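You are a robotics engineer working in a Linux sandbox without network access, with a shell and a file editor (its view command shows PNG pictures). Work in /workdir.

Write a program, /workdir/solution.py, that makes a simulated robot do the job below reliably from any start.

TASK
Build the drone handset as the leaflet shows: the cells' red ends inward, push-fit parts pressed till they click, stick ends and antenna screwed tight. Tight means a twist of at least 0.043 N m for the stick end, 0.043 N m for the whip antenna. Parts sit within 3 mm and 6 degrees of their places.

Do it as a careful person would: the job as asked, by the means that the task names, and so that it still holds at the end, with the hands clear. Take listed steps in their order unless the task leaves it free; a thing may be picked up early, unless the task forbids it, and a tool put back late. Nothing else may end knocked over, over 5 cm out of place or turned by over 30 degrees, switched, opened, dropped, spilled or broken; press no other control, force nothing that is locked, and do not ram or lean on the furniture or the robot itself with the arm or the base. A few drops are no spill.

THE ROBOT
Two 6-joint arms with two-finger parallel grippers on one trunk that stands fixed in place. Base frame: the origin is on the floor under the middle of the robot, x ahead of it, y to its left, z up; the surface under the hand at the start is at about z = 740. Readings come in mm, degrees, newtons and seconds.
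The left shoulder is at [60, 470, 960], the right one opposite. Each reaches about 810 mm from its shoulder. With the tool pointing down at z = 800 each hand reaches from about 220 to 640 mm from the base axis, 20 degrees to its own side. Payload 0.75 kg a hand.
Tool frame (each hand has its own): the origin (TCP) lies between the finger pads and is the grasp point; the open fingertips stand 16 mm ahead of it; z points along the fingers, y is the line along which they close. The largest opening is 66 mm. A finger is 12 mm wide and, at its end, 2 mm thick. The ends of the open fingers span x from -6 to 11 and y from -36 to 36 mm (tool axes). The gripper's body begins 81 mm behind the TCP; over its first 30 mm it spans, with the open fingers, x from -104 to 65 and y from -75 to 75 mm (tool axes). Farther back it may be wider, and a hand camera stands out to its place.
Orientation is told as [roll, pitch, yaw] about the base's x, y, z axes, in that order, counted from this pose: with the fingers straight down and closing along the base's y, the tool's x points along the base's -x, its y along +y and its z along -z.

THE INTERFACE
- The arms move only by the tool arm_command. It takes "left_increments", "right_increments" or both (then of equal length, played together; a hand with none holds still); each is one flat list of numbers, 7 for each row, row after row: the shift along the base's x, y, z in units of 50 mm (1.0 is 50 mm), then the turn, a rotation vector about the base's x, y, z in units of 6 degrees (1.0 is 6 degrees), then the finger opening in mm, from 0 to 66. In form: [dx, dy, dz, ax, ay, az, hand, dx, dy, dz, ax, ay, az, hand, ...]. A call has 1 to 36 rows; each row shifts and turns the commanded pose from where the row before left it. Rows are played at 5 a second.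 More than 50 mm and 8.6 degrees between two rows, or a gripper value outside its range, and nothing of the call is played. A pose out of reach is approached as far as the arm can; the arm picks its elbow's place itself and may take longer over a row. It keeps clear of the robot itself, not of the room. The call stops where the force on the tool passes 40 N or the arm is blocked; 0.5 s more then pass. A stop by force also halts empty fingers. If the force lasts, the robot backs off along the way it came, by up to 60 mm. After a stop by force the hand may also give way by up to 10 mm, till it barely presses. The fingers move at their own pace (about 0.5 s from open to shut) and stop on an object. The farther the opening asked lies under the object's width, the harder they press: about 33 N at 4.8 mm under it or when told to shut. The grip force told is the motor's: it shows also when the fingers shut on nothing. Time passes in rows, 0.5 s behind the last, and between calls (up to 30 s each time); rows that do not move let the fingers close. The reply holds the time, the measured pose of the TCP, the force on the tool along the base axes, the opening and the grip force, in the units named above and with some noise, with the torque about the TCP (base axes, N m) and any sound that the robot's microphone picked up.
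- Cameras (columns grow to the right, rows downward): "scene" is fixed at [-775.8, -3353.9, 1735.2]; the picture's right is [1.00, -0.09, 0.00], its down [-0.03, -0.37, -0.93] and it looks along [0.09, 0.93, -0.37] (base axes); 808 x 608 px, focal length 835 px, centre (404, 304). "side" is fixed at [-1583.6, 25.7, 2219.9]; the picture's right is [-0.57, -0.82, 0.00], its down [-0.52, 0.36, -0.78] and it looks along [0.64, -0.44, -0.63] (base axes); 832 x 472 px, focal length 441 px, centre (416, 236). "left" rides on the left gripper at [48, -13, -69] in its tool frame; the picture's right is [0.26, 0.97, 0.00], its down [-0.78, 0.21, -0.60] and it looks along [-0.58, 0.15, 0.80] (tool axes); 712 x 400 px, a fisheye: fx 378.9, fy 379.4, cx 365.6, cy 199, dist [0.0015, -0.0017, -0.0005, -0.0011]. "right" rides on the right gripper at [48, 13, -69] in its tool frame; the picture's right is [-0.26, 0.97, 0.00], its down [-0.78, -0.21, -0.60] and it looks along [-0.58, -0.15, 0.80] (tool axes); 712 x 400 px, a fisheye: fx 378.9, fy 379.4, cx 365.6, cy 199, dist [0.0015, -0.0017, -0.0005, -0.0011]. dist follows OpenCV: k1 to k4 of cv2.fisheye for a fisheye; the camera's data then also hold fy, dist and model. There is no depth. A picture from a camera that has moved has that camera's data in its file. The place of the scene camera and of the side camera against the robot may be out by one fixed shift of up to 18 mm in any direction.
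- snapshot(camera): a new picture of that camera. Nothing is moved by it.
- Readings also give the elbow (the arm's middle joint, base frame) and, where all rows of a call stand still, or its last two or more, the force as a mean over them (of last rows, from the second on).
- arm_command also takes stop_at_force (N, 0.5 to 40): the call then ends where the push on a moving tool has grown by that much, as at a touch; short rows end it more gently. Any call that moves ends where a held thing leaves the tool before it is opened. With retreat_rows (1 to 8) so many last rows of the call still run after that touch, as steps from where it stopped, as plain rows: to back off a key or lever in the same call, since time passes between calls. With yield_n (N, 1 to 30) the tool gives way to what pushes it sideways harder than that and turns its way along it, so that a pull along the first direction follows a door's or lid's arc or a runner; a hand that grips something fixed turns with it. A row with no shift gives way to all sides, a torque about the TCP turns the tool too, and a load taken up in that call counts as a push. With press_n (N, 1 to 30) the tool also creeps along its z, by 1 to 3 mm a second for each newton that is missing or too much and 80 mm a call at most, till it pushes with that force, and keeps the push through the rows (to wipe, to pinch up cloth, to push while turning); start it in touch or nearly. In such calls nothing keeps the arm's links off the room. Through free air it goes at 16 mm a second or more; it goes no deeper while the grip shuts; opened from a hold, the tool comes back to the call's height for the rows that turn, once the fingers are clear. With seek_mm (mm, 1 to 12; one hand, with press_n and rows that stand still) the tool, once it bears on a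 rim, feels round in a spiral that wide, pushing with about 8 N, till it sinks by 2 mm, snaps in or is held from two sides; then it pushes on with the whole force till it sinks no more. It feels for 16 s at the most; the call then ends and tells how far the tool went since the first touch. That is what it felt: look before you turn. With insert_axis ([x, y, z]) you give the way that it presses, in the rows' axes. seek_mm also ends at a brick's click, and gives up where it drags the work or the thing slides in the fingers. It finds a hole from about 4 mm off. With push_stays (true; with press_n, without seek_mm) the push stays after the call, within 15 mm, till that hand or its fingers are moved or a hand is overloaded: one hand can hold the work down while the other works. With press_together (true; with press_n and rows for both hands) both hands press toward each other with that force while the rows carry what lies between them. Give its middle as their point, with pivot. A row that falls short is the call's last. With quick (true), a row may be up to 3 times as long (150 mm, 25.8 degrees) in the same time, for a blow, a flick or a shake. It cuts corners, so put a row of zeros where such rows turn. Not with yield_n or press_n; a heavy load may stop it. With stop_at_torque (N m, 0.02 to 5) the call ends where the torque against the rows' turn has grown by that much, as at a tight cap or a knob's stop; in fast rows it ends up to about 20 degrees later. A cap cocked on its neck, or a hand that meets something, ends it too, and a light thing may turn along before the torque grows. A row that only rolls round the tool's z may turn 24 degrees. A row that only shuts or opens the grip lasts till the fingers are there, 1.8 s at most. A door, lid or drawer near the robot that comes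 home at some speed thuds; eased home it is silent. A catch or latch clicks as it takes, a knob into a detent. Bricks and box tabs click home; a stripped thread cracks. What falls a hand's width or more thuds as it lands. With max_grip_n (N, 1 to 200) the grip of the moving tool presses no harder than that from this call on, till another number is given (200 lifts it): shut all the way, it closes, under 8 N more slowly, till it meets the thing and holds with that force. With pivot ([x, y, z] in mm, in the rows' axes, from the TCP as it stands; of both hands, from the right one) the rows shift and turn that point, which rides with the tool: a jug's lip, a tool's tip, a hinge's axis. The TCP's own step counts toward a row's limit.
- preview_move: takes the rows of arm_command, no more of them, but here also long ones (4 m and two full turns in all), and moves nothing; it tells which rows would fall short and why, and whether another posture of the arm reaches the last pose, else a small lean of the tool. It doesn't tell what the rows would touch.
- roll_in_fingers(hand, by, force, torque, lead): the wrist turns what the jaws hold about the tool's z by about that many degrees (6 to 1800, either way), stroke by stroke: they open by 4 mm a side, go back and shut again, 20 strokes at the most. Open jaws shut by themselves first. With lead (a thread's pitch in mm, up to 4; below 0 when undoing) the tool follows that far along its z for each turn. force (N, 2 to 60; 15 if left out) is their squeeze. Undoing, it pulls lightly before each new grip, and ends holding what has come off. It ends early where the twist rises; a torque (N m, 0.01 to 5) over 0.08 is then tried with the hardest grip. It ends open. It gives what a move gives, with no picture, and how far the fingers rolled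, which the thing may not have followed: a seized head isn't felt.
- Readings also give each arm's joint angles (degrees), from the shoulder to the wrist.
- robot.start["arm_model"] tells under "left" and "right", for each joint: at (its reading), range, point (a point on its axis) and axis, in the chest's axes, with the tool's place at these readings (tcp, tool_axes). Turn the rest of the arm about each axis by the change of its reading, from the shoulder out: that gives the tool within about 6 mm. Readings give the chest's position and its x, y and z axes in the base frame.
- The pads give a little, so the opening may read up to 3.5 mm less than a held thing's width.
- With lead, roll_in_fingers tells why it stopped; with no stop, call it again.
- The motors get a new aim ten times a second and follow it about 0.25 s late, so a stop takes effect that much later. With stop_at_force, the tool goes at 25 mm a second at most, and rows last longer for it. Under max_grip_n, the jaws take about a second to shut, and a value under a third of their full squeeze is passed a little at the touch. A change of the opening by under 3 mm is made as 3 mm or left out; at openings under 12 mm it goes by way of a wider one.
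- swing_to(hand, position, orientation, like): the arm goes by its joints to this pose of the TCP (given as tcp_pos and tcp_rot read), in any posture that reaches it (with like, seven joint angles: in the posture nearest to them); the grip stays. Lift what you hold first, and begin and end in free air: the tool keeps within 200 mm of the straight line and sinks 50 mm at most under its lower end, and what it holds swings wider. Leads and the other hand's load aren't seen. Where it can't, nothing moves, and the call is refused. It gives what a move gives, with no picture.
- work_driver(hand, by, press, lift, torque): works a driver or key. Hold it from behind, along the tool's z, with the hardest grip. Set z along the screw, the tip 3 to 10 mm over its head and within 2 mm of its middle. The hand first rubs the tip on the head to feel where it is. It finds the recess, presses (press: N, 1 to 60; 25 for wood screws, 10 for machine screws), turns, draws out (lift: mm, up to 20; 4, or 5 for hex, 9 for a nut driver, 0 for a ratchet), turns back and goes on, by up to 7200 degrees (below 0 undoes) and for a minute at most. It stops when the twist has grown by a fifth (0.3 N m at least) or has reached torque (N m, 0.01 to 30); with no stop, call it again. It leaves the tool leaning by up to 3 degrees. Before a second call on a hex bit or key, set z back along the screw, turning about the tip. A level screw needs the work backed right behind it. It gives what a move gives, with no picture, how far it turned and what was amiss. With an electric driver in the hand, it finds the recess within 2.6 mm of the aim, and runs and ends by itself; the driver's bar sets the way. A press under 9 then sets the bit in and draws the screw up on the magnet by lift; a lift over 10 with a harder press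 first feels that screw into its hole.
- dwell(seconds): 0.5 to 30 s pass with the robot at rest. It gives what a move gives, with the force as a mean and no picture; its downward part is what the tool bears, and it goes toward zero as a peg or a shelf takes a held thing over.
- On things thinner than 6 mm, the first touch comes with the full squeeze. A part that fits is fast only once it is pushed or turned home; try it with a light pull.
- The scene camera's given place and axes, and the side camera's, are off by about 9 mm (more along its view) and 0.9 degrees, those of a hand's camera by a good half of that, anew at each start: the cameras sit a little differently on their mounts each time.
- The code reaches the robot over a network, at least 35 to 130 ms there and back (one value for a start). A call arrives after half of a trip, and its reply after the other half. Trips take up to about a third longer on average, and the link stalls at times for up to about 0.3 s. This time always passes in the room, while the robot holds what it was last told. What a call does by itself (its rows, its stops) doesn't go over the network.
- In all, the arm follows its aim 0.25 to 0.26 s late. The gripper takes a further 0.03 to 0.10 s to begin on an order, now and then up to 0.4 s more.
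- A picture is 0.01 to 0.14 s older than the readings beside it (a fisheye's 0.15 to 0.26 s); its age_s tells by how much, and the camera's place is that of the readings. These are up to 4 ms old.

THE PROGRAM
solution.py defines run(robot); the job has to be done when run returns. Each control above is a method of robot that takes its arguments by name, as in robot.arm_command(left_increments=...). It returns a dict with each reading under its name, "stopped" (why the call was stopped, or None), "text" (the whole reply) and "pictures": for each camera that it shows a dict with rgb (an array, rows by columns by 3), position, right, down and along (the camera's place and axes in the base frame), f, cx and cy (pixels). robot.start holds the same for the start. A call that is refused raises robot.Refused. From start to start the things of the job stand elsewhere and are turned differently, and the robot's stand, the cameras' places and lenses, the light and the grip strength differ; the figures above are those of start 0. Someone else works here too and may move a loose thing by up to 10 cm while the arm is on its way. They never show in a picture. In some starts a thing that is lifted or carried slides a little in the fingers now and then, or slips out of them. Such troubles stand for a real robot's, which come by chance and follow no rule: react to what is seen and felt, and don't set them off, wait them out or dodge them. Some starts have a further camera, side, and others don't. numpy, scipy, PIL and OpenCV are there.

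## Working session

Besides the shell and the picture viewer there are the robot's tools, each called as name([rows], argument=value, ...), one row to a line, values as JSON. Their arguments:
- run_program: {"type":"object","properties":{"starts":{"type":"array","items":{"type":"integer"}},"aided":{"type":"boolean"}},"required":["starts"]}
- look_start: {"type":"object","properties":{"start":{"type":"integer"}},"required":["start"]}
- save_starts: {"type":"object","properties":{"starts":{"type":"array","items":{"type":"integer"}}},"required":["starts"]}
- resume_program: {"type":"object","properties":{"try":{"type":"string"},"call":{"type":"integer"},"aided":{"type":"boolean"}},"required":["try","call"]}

Start 0 reads:
time: 0.0
left_tcp_pos: [330.7, 126.1, 1020.0]
left_tcp_rot: [1.0, 0.7, -0.1]
left_ft_force: [-0.7, 0.6, -0.3]
left_moment: [0.02, 0.03, -0.02]
left_finger_gap: 66.0
left_grip_force: 0.0
left_joint angles: [51.8, 16.5, 0.0, 75.6, 0.0, 89.1, 51.7]
left_elbow: [148.0, 358.2, 1231.0]
right_tcp_pos: [340.2, -90.5, 1024.6]
right_tcp_rot: [-1.0, 0.9, 0.3]
right_ft_force: [-1.0, -0.3, -0.8]
right_moment: [-0.03, 0.01, -0.03]
right_finger_gap: 66.0
right_grip_force: 0.0
right_joint angles: [53.5, 24.1, 0.0, 63.1, 0.1, 94.2, 53.2]
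right_elbow: [165.2, -327.7, 1210.2]
chest position: [-0.2, 0.1, 959.9]
chest axes: [[1.0, 0.0, 0.0], [0.0, 1.0, 0.0], [0.0, 0.0, 1.0]]
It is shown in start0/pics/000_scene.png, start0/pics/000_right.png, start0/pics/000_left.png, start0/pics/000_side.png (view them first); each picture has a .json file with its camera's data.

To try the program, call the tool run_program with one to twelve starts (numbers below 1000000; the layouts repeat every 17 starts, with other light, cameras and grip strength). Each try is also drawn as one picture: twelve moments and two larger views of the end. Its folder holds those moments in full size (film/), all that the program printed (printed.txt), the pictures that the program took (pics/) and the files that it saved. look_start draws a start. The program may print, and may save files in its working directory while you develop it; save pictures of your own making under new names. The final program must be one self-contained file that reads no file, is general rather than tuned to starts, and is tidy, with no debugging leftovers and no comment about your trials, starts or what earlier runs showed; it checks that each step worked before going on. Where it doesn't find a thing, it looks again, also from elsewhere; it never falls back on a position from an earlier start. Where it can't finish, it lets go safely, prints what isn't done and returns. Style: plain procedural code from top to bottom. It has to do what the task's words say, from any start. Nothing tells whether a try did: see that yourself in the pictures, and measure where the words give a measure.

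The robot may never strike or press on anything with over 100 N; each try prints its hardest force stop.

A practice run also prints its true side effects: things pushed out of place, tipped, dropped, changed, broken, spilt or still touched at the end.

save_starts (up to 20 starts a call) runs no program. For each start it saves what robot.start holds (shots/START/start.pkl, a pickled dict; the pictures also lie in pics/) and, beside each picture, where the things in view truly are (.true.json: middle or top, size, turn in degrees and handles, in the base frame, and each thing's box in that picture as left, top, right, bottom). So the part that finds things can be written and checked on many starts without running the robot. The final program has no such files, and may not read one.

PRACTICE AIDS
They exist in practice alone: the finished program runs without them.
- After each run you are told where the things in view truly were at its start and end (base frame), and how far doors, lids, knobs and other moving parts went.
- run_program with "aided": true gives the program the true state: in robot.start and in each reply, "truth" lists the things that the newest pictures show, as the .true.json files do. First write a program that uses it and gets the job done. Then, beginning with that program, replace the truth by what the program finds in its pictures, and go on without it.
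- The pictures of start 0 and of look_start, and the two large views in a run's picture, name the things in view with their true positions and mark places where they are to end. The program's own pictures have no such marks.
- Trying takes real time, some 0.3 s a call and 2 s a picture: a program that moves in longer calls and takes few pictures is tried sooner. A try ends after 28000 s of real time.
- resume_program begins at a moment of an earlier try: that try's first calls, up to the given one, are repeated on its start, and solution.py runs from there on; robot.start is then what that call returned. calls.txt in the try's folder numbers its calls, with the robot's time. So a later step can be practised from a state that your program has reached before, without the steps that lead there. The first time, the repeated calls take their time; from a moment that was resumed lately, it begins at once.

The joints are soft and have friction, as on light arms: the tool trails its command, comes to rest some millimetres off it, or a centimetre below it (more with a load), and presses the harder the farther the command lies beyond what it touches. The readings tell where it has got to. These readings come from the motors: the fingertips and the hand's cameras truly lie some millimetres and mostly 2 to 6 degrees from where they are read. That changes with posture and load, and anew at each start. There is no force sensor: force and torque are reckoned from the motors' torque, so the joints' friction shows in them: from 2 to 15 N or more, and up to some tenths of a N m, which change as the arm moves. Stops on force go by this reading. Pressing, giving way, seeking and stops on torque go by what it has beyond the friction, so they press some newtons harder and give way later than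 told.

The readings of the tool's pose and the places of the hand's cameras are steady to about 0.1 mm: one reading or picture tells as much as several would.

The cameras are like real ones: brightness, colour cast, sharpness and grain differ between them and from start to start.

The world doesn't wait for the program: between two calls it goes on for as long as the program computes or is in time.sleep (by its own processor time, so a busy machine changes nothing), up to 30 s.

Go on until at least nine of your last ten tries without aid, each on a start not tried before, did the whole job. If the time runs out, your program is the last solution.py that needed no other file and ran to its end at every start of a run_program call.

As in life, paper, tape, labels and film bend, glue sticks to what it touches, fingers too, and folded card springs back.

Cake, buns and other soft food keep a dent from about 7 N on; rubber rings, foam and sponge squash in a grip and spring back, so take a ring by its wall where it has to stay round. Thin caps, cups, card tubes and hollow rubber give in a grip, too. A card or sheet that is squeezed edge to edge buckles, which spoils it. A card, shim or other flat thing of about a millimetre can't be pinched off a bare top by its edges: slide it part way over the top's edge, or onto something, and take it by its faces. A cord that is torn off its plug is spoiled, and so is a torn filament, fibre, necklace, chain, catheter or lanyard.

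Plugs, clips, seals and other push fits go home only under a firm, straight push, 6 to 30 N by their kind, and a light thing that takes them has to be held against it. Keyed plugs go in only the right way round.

```bash
cd /workdir; ls -laR . | head -50; cat start0/pics/*.json; nproc; free -g; python3 -V; pip list 2>/dev/null
```

```text
.:
total 16
drwxr-xr-x  4 agent agent 4096 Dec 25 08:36 .
drwxr-xr-x 22 root  root  4096 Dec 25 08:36 ..
drwxr-xr-x  2 agent agent 4096 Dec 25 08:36 pics
drwxr-xr-x  3 agent agent 4096 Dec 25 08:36 start0

./pics:
total 8
drwxr-xr-x 2 agent agent 4096 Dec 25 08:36 .
drwxr-xr-x 4 agent agent 4096 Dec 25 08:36 ..

./start0:
total 12
drwxr-xr-x 3 agent agent 4096 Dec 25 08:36 .
drwxr-xr-x 4 agent agent 4096 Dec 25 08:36 ..
drwxr-xr-x 2 agent agent 4096 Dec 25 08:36 pics

./start0/pics:
total 2104
drwxr-xr-x 2 agent agent   4096 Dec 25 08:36 .
drwxr-xr-x 3 agent agent   4096 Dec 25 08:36 ..
-rw-r--r-- 1 agent agent    271 Jan  1  1970 000_left.json
-rw-r--r-- 1 agent agent 400998 Jan  1  1970 000_left.png
-rw-r--r-- 1 agent agent    274 Jan  1  1970 000_right.json
-rw-r--r-- 1 agent agent 410064 Jan  1  1970 000_right.png
-rw-r--r-- 1 agent agent    199 Jan  1  1970 000_scene.json
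-rw-r--r-- 1 agent agent 763637 Jan  1  1970 000_scene.png
-rw-r--r-- 1 agent agent    198 Jan  1  1970 000_side.json
-rw-r--r-- 1 agent agent 548403 Jan  1  1970 000_side.png
{"position": [282.8, 112.3, 1089.9], "right": [-0.2538, 0.9671, 0.02], "down": [0.784, 0.1936, 0.5897], "along": [0.5665, 0.1654, -0.8073], "f": 378.9, "cx": 365.6, "cy": 199.0, "fy": 379.4, "dist": [0.0015, -0.0017, -0.0005, -0.0011], "model": "fisheye", "age_s": 0.196}{"position": [293.9, -77.3, 1094.7], "right": [0.2506, 0.9679, -0.022], "down": [0.7861, -0.1902, 0.5881], "along": [0.565, -0.1646, -0.8085], "f": 378.9, "cx": 365.6, "cy": 199.0, "fy": 379.4, "dist": [0.0015, -0.0017, -0.0005, -0.0011], "model": "fisheye", "age_s": 0.196}{"position": [-775.8, -3353.9, 1735.2], "right": [0.9958, -0.0916, 0.0], "down": [-0.0336, -0.3655, -0.9302], "along": [0.0852, 0.9263, -0.3671], "f": 835.2, "cx": 404.0, "cy": 304.0, "age_s": 0.093}{"position": [-1583.6, 25.7, 2219.9], "right": [-0.5727, -0.8198, 0.0], "down": [-0.5169, 0.3611, -0.7761], "along": [0.6362, -0.4445, -0.6306], "f": 441.3, "cx": 416.0, "cy": 236.0, "age_s": 0.093}2
               total        used        free      shared  buff/cache   available
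Mem:               3           0           3           0           0           3
Swap:              0           0           0
Python 3.13.15
```

View /workdir/start0/pics/000_scene.png

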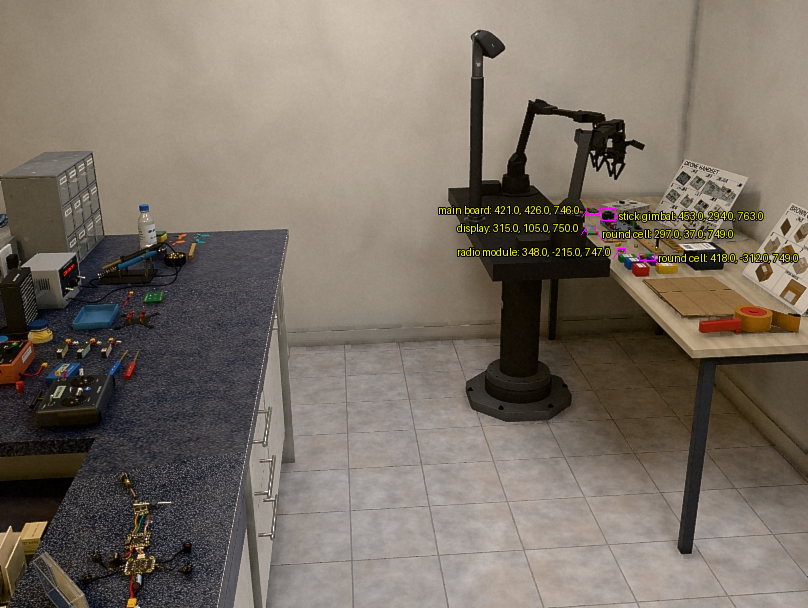

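View /workdir/start0/pics/000_right.png

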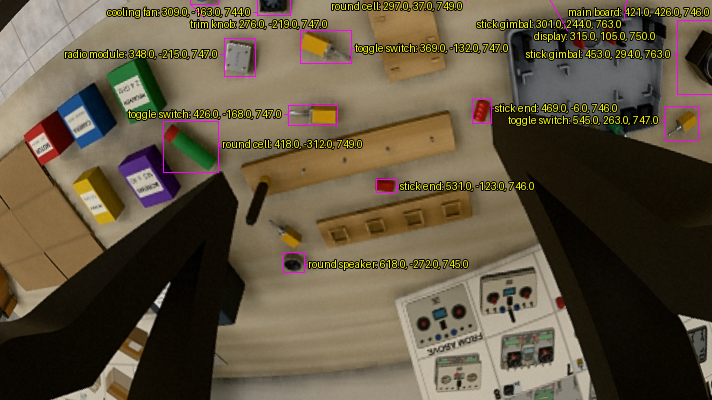

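View /workdir/start0/pics/000_left.png

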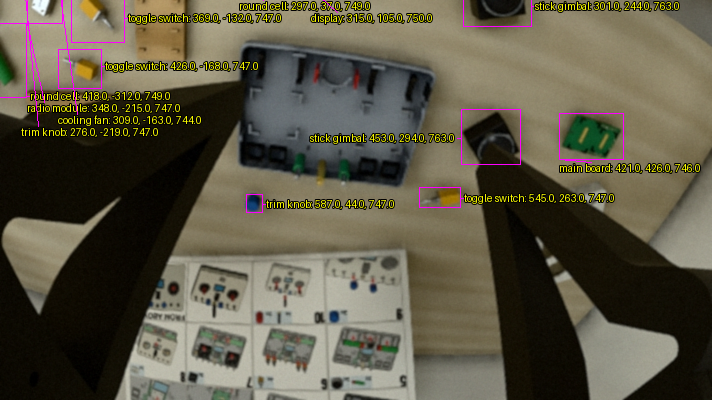

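View /workdir/start0/pics/000_side.png

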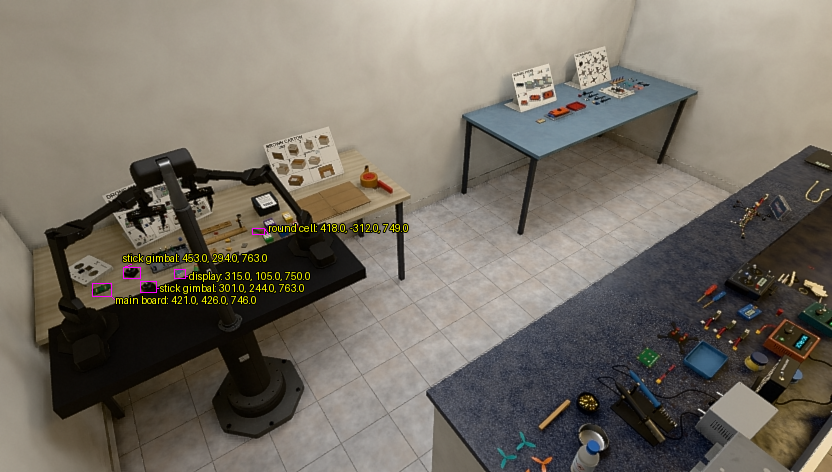

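save_starts(starts=[0,1,2,3,4,5,6,7,8,9,10,11,12,13,14,15,16])

```text
shots/0: start.pkl, pics/000_scene.true.json, pics/000_right.true.json, pics/000_left.true.json, pics/000_side.true.json
shots/1: start.pkl, pics/000_scene.true.json, pics/000_right.true.json, pics/000_left.true.json, pics/000_side.true.json
shots/2: start.pkl, pics/000_scene.true.json, pics/000_right.true.json, pics/000_left.true.json, pics/000_side.true.json
shots/3: start.pkl, pics/000_scene.true.json, pics/000_right.true.json, pics/000_left.true.json, pics/000_side.true.json
shots/4: start.pkl, pics/000_scene.true.json, pics/000_right.true.json, pics/000_left.true.json, pics/000_side.true.json
shots/5: start.pkl, pics/000_scene.true.json, pics/000_right.true.json, pics/000_left.true.json, pics/000_side.true.json
shots/6: start.pkl, pics/000_scene.true.json, pics/000_right.true.json, pics/000_left.true.json, pics/000_side.true.json
shots/7: start.pkl, pics/000_scene.true.json, pics/000_right.true.json, pics/000_left.true.json, pics/000_side.true.json
shots/8: start.pkl, pics/000_scene.true.json, pics/000_right.true.json, pics/000_left.true.json, pics/000_side.true.json
shots/9: start.pkl, pics/000_scene.true.json, pics/000_right.true.json, pics/000_left.true.json, pics/000_side.true.json
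shots/10: start.pkl, pics/000_scene.true.json, pics/000_right.true.json, pics/000_left.true.json, pics/000_side.true.json
shots/11: start.pkl, pics/000_scene.true.json, pics/000_right.true.json, pics/000_left.true.json, pics/000_side.true.json
shots/12: start.pkl, pics/000_scene.true.json, pics/000_right.true.json, pics/000_left.true.json, pics/000_side.true.json
shots/13: start.pkl, pics/000_scene.true.json, pics/000_right.true.json, pics/000_left.true.json, pics/000_side.true.json
shots/14: start.pkl, pics/000_scene.true.json, pics/000_right.true.json, pics/000_left.true.json, pics/000_side.true.json
shots/15: start.pkl, pics/000_scene.true.json, pics/000_right.true.json, pics/000_left.true.json, pics/000_side.true.json
shots/16: start.pkl, pics/000_scene.true.json, pics/000_right.true.json, pics/000_left.true.json, pics/000_side.true.json
```

look_start(start=1)

```text
time: 0.0
left_tcp_pos: [282.6, 63.5, 1071.1]
left_tcp_rot: [1.2, 0.7, -0.2]
left_ft_force: [0.8, -0.7, 0.9]
left_moment: [-0.01, -0.03, 0.01]
left_finger_gap: 66.0
left_grip_force: 0.1
left_joint angles: [61.3, 23.5, 0.0, 55.1, 0.1, 102.8, 61.0]
left_elbow: [144.1, 316.9, 1210.9]
right_tcp_pos: [310.3, -169.6, 1061.6]
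right_tcp_rot: [-0.8, 0.8, 0.3]
right_ft_force: [-0.7, 0.2, 1.1]
right_moment: [-0.01, 0.0, 0.01]
right_finger_gap: 66.0
right_grip_force: 0.0
right_joint angles: [50.1, 6.8, 0.0, 81.1, 0.2, 93.2, 49.8]
right_elbow: [120.9, -397.1, 1251.1]
chest position: [0.1, -0.2, 960.0]
chest axes: [[1.0, 0.0004, 0.0], [-0.0004, 1.0, 0.0], [0.0, 0.0, 1.0]]
pictures: runs/002_start1/pics/000_scene.png, runs/002_start1/pics/000_right.png, runs/002_start1/pics/000_left.png, runs/002_start1/pics/000_side.png
```

View /workdir/runs/002_start1/pics/000_left.png

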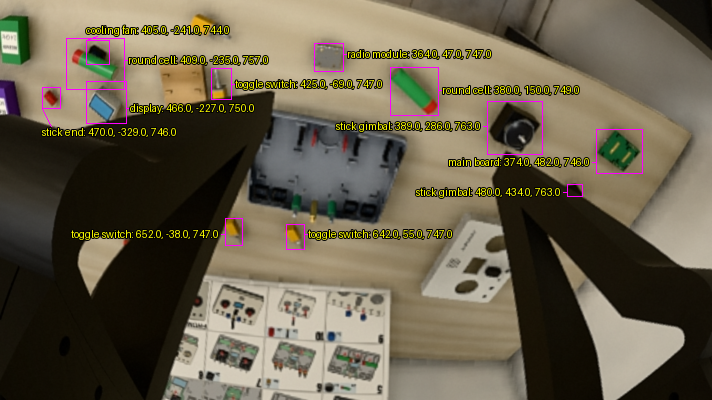

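View /workdir/runs/002_start1/pics/000_right.png

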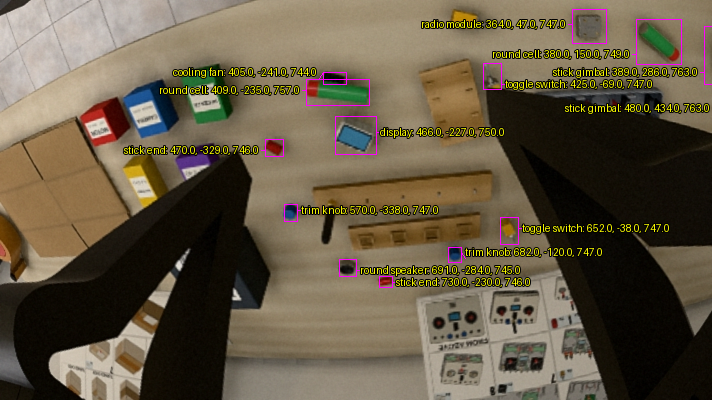

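```bash
cd /workdir; cat > solution.py <<'EOF'
import numpy as np, os, sys, pickle, time
from scipy.spatial.transform import Rotation as Ro
R0=np.diag([-1.,1,-1])
def Rof(rpy): return Ro.from_euler('xyz',rpy,degrees=True).as_matrix()@R0
def run(robot):
    print(os.getcwd(), os.listdir('.'), sys.argv, sys.path, __file__ if '__file__' in globals() else None)
    print([a for a in dir(robot) if not a.startswith('__')])
    print(robot.start.get('truth'))
    cmd={h:[np.array(robot.start[h+'_tcp_pos']),Rof(robot.start[h+'_tcp_rot'])] for h in ('left','right')}
    def go(h,p,rpy,g=66):
        p=np.array(p,float);R=Rof(rpy)
        d=p-cmd[h][0]; w=Ro.from_matrix(R@cmd[h][1].T).as_rotvec(degrees=True)
        n=int(max(1,np.ceil(np.linalg.norm(d)/30),np.ceil(np.linalg.norm(w)/7)))
        rows=[]
        for i in range(n): rows+=list(d/n/50)+list(w/n/6)+[g]
        rows+=[0]*6+[g]
        r=robot.arm_command(**{h+'_increments':[float(x) for x in rows]})
        cmd[h]=[p,R]
        print(h,p,rpy,r['text'],list(r.get('pictures',{}).keys()))
        r=robot.snapshot(camera=h)
        print(r['text'],list(r.keys()))
    go('right',[340,-300,1020],[0,0,0])
    go('left',[560,60,960],[0,-25,0])
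    go('left',[640,60,960],[0,-25,0])
    go('left',[680,100,930],[0,-25,0])
    go('left',[680,0,930],[0,-25,0])
    go('left',[480,100,900],[0,25,0])
    go('left',[480,330,900],[0,25,0])
    go('right',[480,-130,900],[0,25,0])
EOF
```

```text
(no output)
```

run_program(starts=[0], aided=true)

```text
start 0: the program ran to its end; ended at 16 s after 16 calls; force stops 0; side effects: none; picture: runs/003_start0/film.png
truly, at the start (base frame, mm): main board middle [421.0, 426.0, 746.0], turned 0.0 degrees; round speaker middle [618.0, -272.0, 745.0], turned 94.0 degrees; round cell middle [297.0, 37.0, 749.0], turned -15.0 degrees; stick gimbal middle [301.0, 244.0, 763.0], turned 25.0 degrees; round cell middle [418.0, -312.0, 749.0], turned -152.0 degrees; stick gimbal middle [453.0, 294.0, 763.0], turned 137.0 degrees; radio module middle [348.0, -215.0, 747.0], turned 148.0 degrees; cooling fan middle [309.0, -163.0, 744.0], turned 69.0 degrees; display middle [315.0, 105.0, 750.0], turned -74.0 degrees; stick end middle [469.0, -6.0, 746.0], turned 66.0 degrees; trim knob middle [276.0, -219.0, 747.0], turned -139.0 degrees; stick end middle [531.0, -123.0, 746.0], turned 154.0 degrees; trim knob middle [587.0, 44.0, 747.0], turned -115.0 degrees; toggle switch middle [369.0, -132.0, 747.0], turned -133.0 degrees; toggle switch middle [426.0, -168.0, 747.0], turned 70.0 degrees; toggle switch middle [545.0, 263.0, 747.0], turned 115.0 degrees
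truly, at the end (base frame, mm): main board middle [421.0, 426.0, 746.0], turned 0.0 degrees; round speaker middle [618.0, -272.0, 745.0], turned 94.0 degrees; round cell middle [297.0, 37.0, 749.0], turned -15.0 degrees; stick gimbal middle [301.0, 244.0, 763.0], turned 25.0 degrees; round cell middle [418.0, -312.0, 749.0], turned -152.0 degrees; stick gimbal middle [453.0, 294.0, 763.0], turned 137.0 degrees; radio module middle [348.0, -215.0, 747.0], turned 148.0 degrees; cooling fan middle [309.0, -163.0, 744.0], turned 69.0 degrees; display middle [315.0, 105.0, 750.0], turned -74.0 degrees; stick end middle [469.0, -6.0, 746.0], turned 66.0 degrees; trim knob middle [276.0, -219.0, 747.0], turned -139.0 degrees; stick end middle [531.0, -123.0, 746.0], turned 154.0 degrees; toggle switch middle [369.0, -132.0, 747.0], turned -133.0 degrees; toggle switch middle [426.0, -168.0, 747.0], turned 70.0 degrees; toggle switch middle [545.0, 263.0, 747.0], turned 115.0 degrees; toggle switch middle [562.0, -260.0, 747.0], turned 25.0 degrees
p_rot: [0.2, 25.7, 0.5]
left_ft_force: [8.8, -7.0, -2.1]
left_moment: [0.04, -0.14, 0.07]
left_finger_gap: 66.0
left_grip_force: 0.0
left_joint angles: [33.6, 34.9, 0.0, 74.1, 13.9, 92.7, 32.0]
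left_elbow: [244.0, 348.0, 1172.0]
right_tcp_pos: [340.4, -298.6, 1021.3]
right_tcp_rot: [0.3, 0.3, 0.0]
right_ft_force: [5.4, 4.3, 1.5]
right_moment: [-0.08, 0.03, -0.09]
right_finger_gap: 66.0
right_grip_force: 0.1
right_joint angles: [31.2, -5.2, 0.0, 103.5, 0.5, 81.9, 31.1]
right_elbow: [87.1, -453.0, 1264.2]
left joints allow a turn about the tool's z of: [200.0, -140.0]
chest position: [-0.2, 0.1, 959.9]
chest axes: [[1.0, 0.0, 0.0], [0.0, 1.0, 0.0], [0.0, 0.0, 1.0]] []
taken ['stopped', 'text', 'taken', 'truth', 'pictures']
left [480. 330. 900.] [0, 25, 0] time: 13.3
left_tcp_pos: [392.3, 420.4, 899.6]
left_tcp_rot: [-0.9, 26.3, 0.3]
left_ft_force: [9.9, -0.7, -1.2]
left_moment: [-0.01, 0.15, 0.13]
left_finger_gap: 66.0
left_grip_force: 0.1
left_joint angles: [6.2, 20.2, 0.0, 98.2, 3.8, 87.7, 5.6]
left_elbow: [218.0, 453.0, 1220.9]
right_tcp_pos: [340.3, -298.8, 1021.3]
right_tcp_rot: [0.3, 0.3, 0.0]
right_ft_force: [4.0, 4.4, 1.2]
right_moment: [-0.05, 0.04, -0.08]
right_finger_gap: 66.0
right_grip_force: 0.0
right_joint angles: [31.2, -5.3, 0.0, 103.5, 0.5, 81.9, 31.1]
right_elbow: [87.2, -454.1, 1264.0]
left joints allow a turn about the tool's z of: [180.0, -170.0]
chest position: [-0.2, 0.1, 959.9]
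chest axes: [[1.0, 0.0, 0.0], [0.0, 1.0, 0.0], [0.0, 0.0, 1.0]] []
taken ['stopped', 'text', 'taken', 'truth', 'pictures']
right [ 480. -130.  900.] [0, 25, 0] time: 15.8
left_tcp_pos: [392.1, 420.7, 899.7]
left_tcp_rot: [-0.9, 26.3, 0.3]
left_ft_force: [8.0, -1.1, -1.0]
left_moment: [0.0, 0.13, 0.12]
left_finger_gap: 66.0
left_grip_force: 0.1
left_joint angles: [6.2, 20.1, 0.0, 98.2, 3.8, 87.7, 5.6]
left_elbow: [218.0, 453.0, 1220.9]
right_tcp_pos: [473.2, -142.6, 907.8]
right_tcp_rot: [0.5, 23.3, -0.2]
right_ft_force: [-11.7, -7.4, -0.8]
right_moment: [0.04, -0.1, 0.07]
right_finger_gap: 66.0
right_grip_force: 0.1
right_joint angles: [33.5, 62.6, 0.0, 18.6, 14.8, 117.5, 38.5]
right_elbow: [305.0, -308.0, 1045.1]
right hand out of reach, approached as far as the arm can: row 9 (row 9: the arm is stretched; short by 15.0 mm and 1.0 degrees)
right joints allow a turn about the tool's z of: [130.0, -210.0]
chest position: [-0.2, 0.1, 959.9]
chest axes: [[1.0, 0.0, 0.0], [0.0, 1.0, 0.0], [0.0, 0.0, 1.0]] []
taken ['stopped', 'text', 'taken', 'truth', 'pictures']
```

```bash
cd /workdir; ls -R runs/003_start0; cut -c1-700 runs/003_start0/printed.txt | grep -v -E "^(right_|chest|left_(mom|fin|grip|elb))" | head -80; cat runs/003_start0/calls.txt | cut -c1-200
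```

```text
runs/003_start0:
calls.txt
film
film.png
pics
printed.txt
solution.py

runs/003_start0/film:
00_0s.png
01_0s.png
02_5s.png
03_5s.png
04_5s.png
05_11s.png
06_11s.png
07_16s.png
08_16s.png
09_16s.png
10_16s.png
11_16s.png

runs/003_start0/pics:
000_left.json
000_left.png
000_right.json
000_right.png
000_scene.json
000_scene.png
000_side.json
000_side.png
002_right.json
002_right.png
005_left.json
005_left.png
007_left.json
007_left.png
009_left.json
009_left.png
011_left.json
011_left.png
014_left.json
014_left.png
016_left.json
016_left.png
018_right.json
018_right.png
['Refused', '_answer', '_n', 'start']
[{'name': 'main board', 'centre': [421.0, 426.0, 746.0], 'size': [44.0, 76.0, 12.0], 'yaw': 0.0, 'tilt': 0, 'foot_top_z': [740.0, 751.0]}, {'name': 'round speaker', 'centre': [618.0, -272.0, 745.0], 'size': [26.0, 26.0, 11.0], 'yaw': 94.0, 'tilt': 0, 'foot_top_z': [740.0, 751.0]}, {'name': 'round cell', 'centre': [297.0, 37.0, 749.0], 'size': [65.0, 18.0, 18.0], 'yaw': -15.0, 'tilt': 0, 'foot_top_z': [740.0, 758.0]}, {'name': 'stick gimbal', 'centre': [301.0, 244.0, 763.0], 'size': [46.0, 46.0, 47.0], 'yaw': 25.0, 'tilt': 0, 'foot_top_z': [740.0, 787.0]}, {'name': 'round cell', 'centre': [418.0, -312.0, 749.0], 'size': [65.0, 18.0, 18.0], 'yaw': -152.0, 'tilt': 0, 'foot_top_z': [740.0, 758.0
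right [ 340. -300. 1020.] [0, 0, 0] time: 2.4
left_tcp_pos: [330.7, 126.1, 1019.9]
left_tcp_rot: [1.0, 0.7, -0.1]
left_ft_force: [0.3, 0.4, -0.1]
left_joint angles: [51.8, 16.5, 0.0, 75.6, 0.0, 89.1, 51.7]
right joints allow a turn about the tool's z of: [140.0, -200.0]
taken ['stopped', 'text', 'taken', 'truth', 'pictures']
left [560.  60. 960.] [0, -25, 0] time: 5.1
left_tcp_pos: [551.2, 62.1, 956.9]
left_tcp_rot: [-0.3, -24.0, -0.3]
left_ft_force: [-9.7, 8.7, -0.5]
left_joint angles: [44.7, 57.6, 0.0, 19.0, -16.3, 85.6, 43.1]
left hand out of reach, approached as far as the arm can: row 9 (row 9: the arm is stretched; short by 7.0 mm and 1.0 degrees)
left joints allow a turn about the tool's z of: [210.0, -130.0]
taken ['stopped', 'text', 'taken', 'truth', 'pictures']
left [640.  60. 960.] [0, -25, 0] time: 6.0
left_tcp_pos: [551.9, 61.3, 956.6]
left_tcp_rot: [-0.4, -24.1, -0.3]
left_ft_force: [2.2, -2.5, 2.4]
left_joint angles: [44.7, 58.3, 0.0, 17.8, -16.3, 86.0, 42.9]
left hand out of reach, approached as far as the arm can: row 1 (row 1: the arm is stretched; short by 26.0 mm and 0.0 degrees)
left joints allow a turn about the tool's z of: [210.0, -130.0]
taken ['stopped', 'text', 'taken', 'truth', 'pictures']
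left [680. 100. 930.] [0, -25, 0] time: 7.4
left_tcp_pos: [592.7, 104.2, 910.7]
left_tcp_rot: [0.6, -23.1, -0.4]
left_ft_force: [18.0, -15.3, 0.7]
left_joint angles: [39.0, 57.5, 0.0, 28.1, -15.0, 76.8, 39.8]
left joints allow a turn about the tool's z of: [210.0, -130.0]
taken ['stopped', 'text', 'taken', 'truth', 'pictures']
left [680.   0. 930.] [0, -25, 0] time: 8.3
left_tcp_pos: [594.9, 97.0, 925.8]
left_tcp_rot: [-0.3, -24.1, 0.3]
left_ft_force: [-7.5, 5.9, 1.0]
left_joint angles: [39.4, 62.1, 0.0, 16.3, -14.9, 82.7, 39.0]
left hand out of reach, approached as far as the arm can: row 1 (row 1: the arm is stretched; short by 14.0 mm and 0.0 degrees)
left joints allow a turn about the tool's z of: [210.0, -130.0]
taken ['stopped', 'text', 'taken', 'truth', 'pictures']
left [480. 100. 900.] [0, 25, 0] time: 10.8
left_tcp_pos: [393.2, 191.0, 894.0]
left_tcp_rot: [0.2, 25.7, 0.5]
left_ft_force: [8.8, -7.0, -2.1]
left_joint angles: [33.6, 34.9, 0.0, 74.1, 13.9, 92.7, 32.0]
left joints allow a turn about the tool's z of: [200.0, -140.0]
taken ['stopped', 'text', 'taken', 'truth', 'pictures']
left [480. 330. 900.] [0, 25, 0] time: 13.3
left_tcp_pos: [392.3, 420.4, 899.6]
left_tcp_rot: [-0.9, 26.3, 0.3]
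left_ft_force: [9.9, -0.7, -1.2]
left_joint angles: [6.2, 20.2, 0.0, 98.2, 3.8, 87.7, 5.6]
left joints allow a turn about the tool's z of: [180.0, -170.0]
taken ['stopped', 'text', 'taken', 'truth', 'pictures']
right [ 480. -130.  900.] [0, 25, 0] time: 15.8
left_tcp_pos: [392.1, 420.7, 899.7]
left_tcp_rot: [-0.9, 26.3, 0.3]
left_ft_force: [8.0, -1.1, -1.0]
left_joint angles: [6.2, 20.1, 0.0, 98.2, 3.8, 87.7, 5.6]
right hand out of reach, approached as far as the arm can: row 9 (row 9: the arm is stretched; short by 15.0 mm and 1.0 degrees)
right joints allow a turn about the tool's z of: [130.0, -210.0]
taken ['stopped', 'text', 'taken', 'truth', 'pictures']
1 2.4 s arm_command
2 2.5 s snapshot
3 5.1 s arm_command
4 5.2 s snapshot
5 6.0 s arm_command
6 6.1 s snapshot
7 7.4 s arm_command
8 7.5 s snapshot
9 8.3 s arm_command
10 8.4 s snapshot
11 10.8 s arm_command
12 10.9 s snapshot
13 13.3 s arm_command
14 13.4 s snapshot
15 15.8 s arm_command
16 15.9 s snapshot
```

View /workdir/runs/003_start0/film.png

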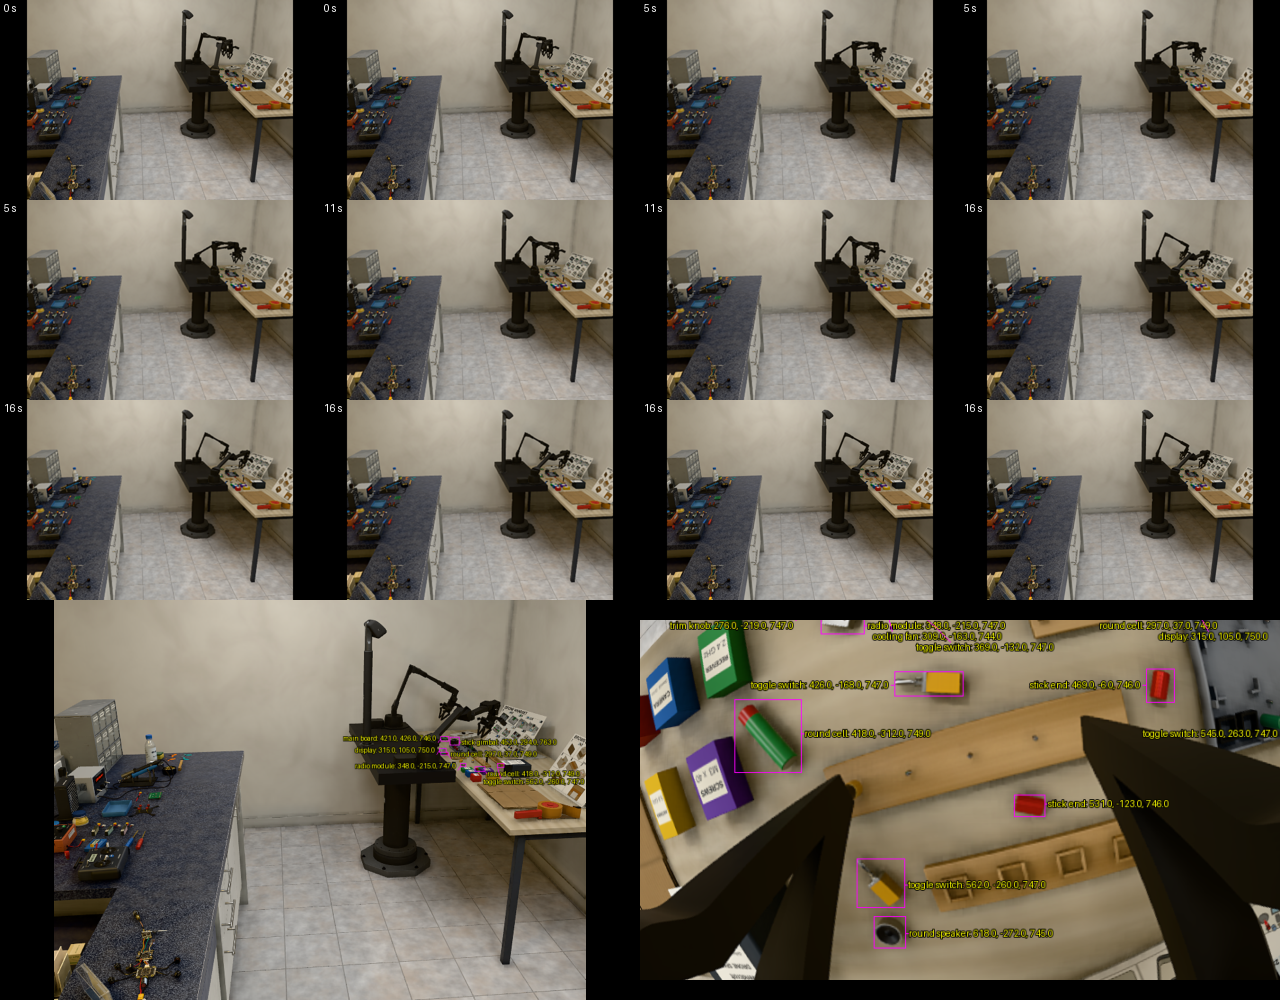

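```bash
cd /workdir; mkdir -p v; cat > up.py <<'EOF'
import sys,cv2
im=cv2.imread(sys.argv[1]); s=float(sys.argv[3]) if len(sys.argv)>3 else 2
im=im[::-1,::-1]
cv2.imwrite(sys.argv[2],cv2.resize(im,None,fx=s,fy=s,interpolation=cv2.INTER_CUBIC))
EOF
for n in 005_left 009_left 011_left 014_left 016_left; do python3 up.py runs/003_start0/pics/$n.png v/$n.png 2; done
```

```text
(no output)
```

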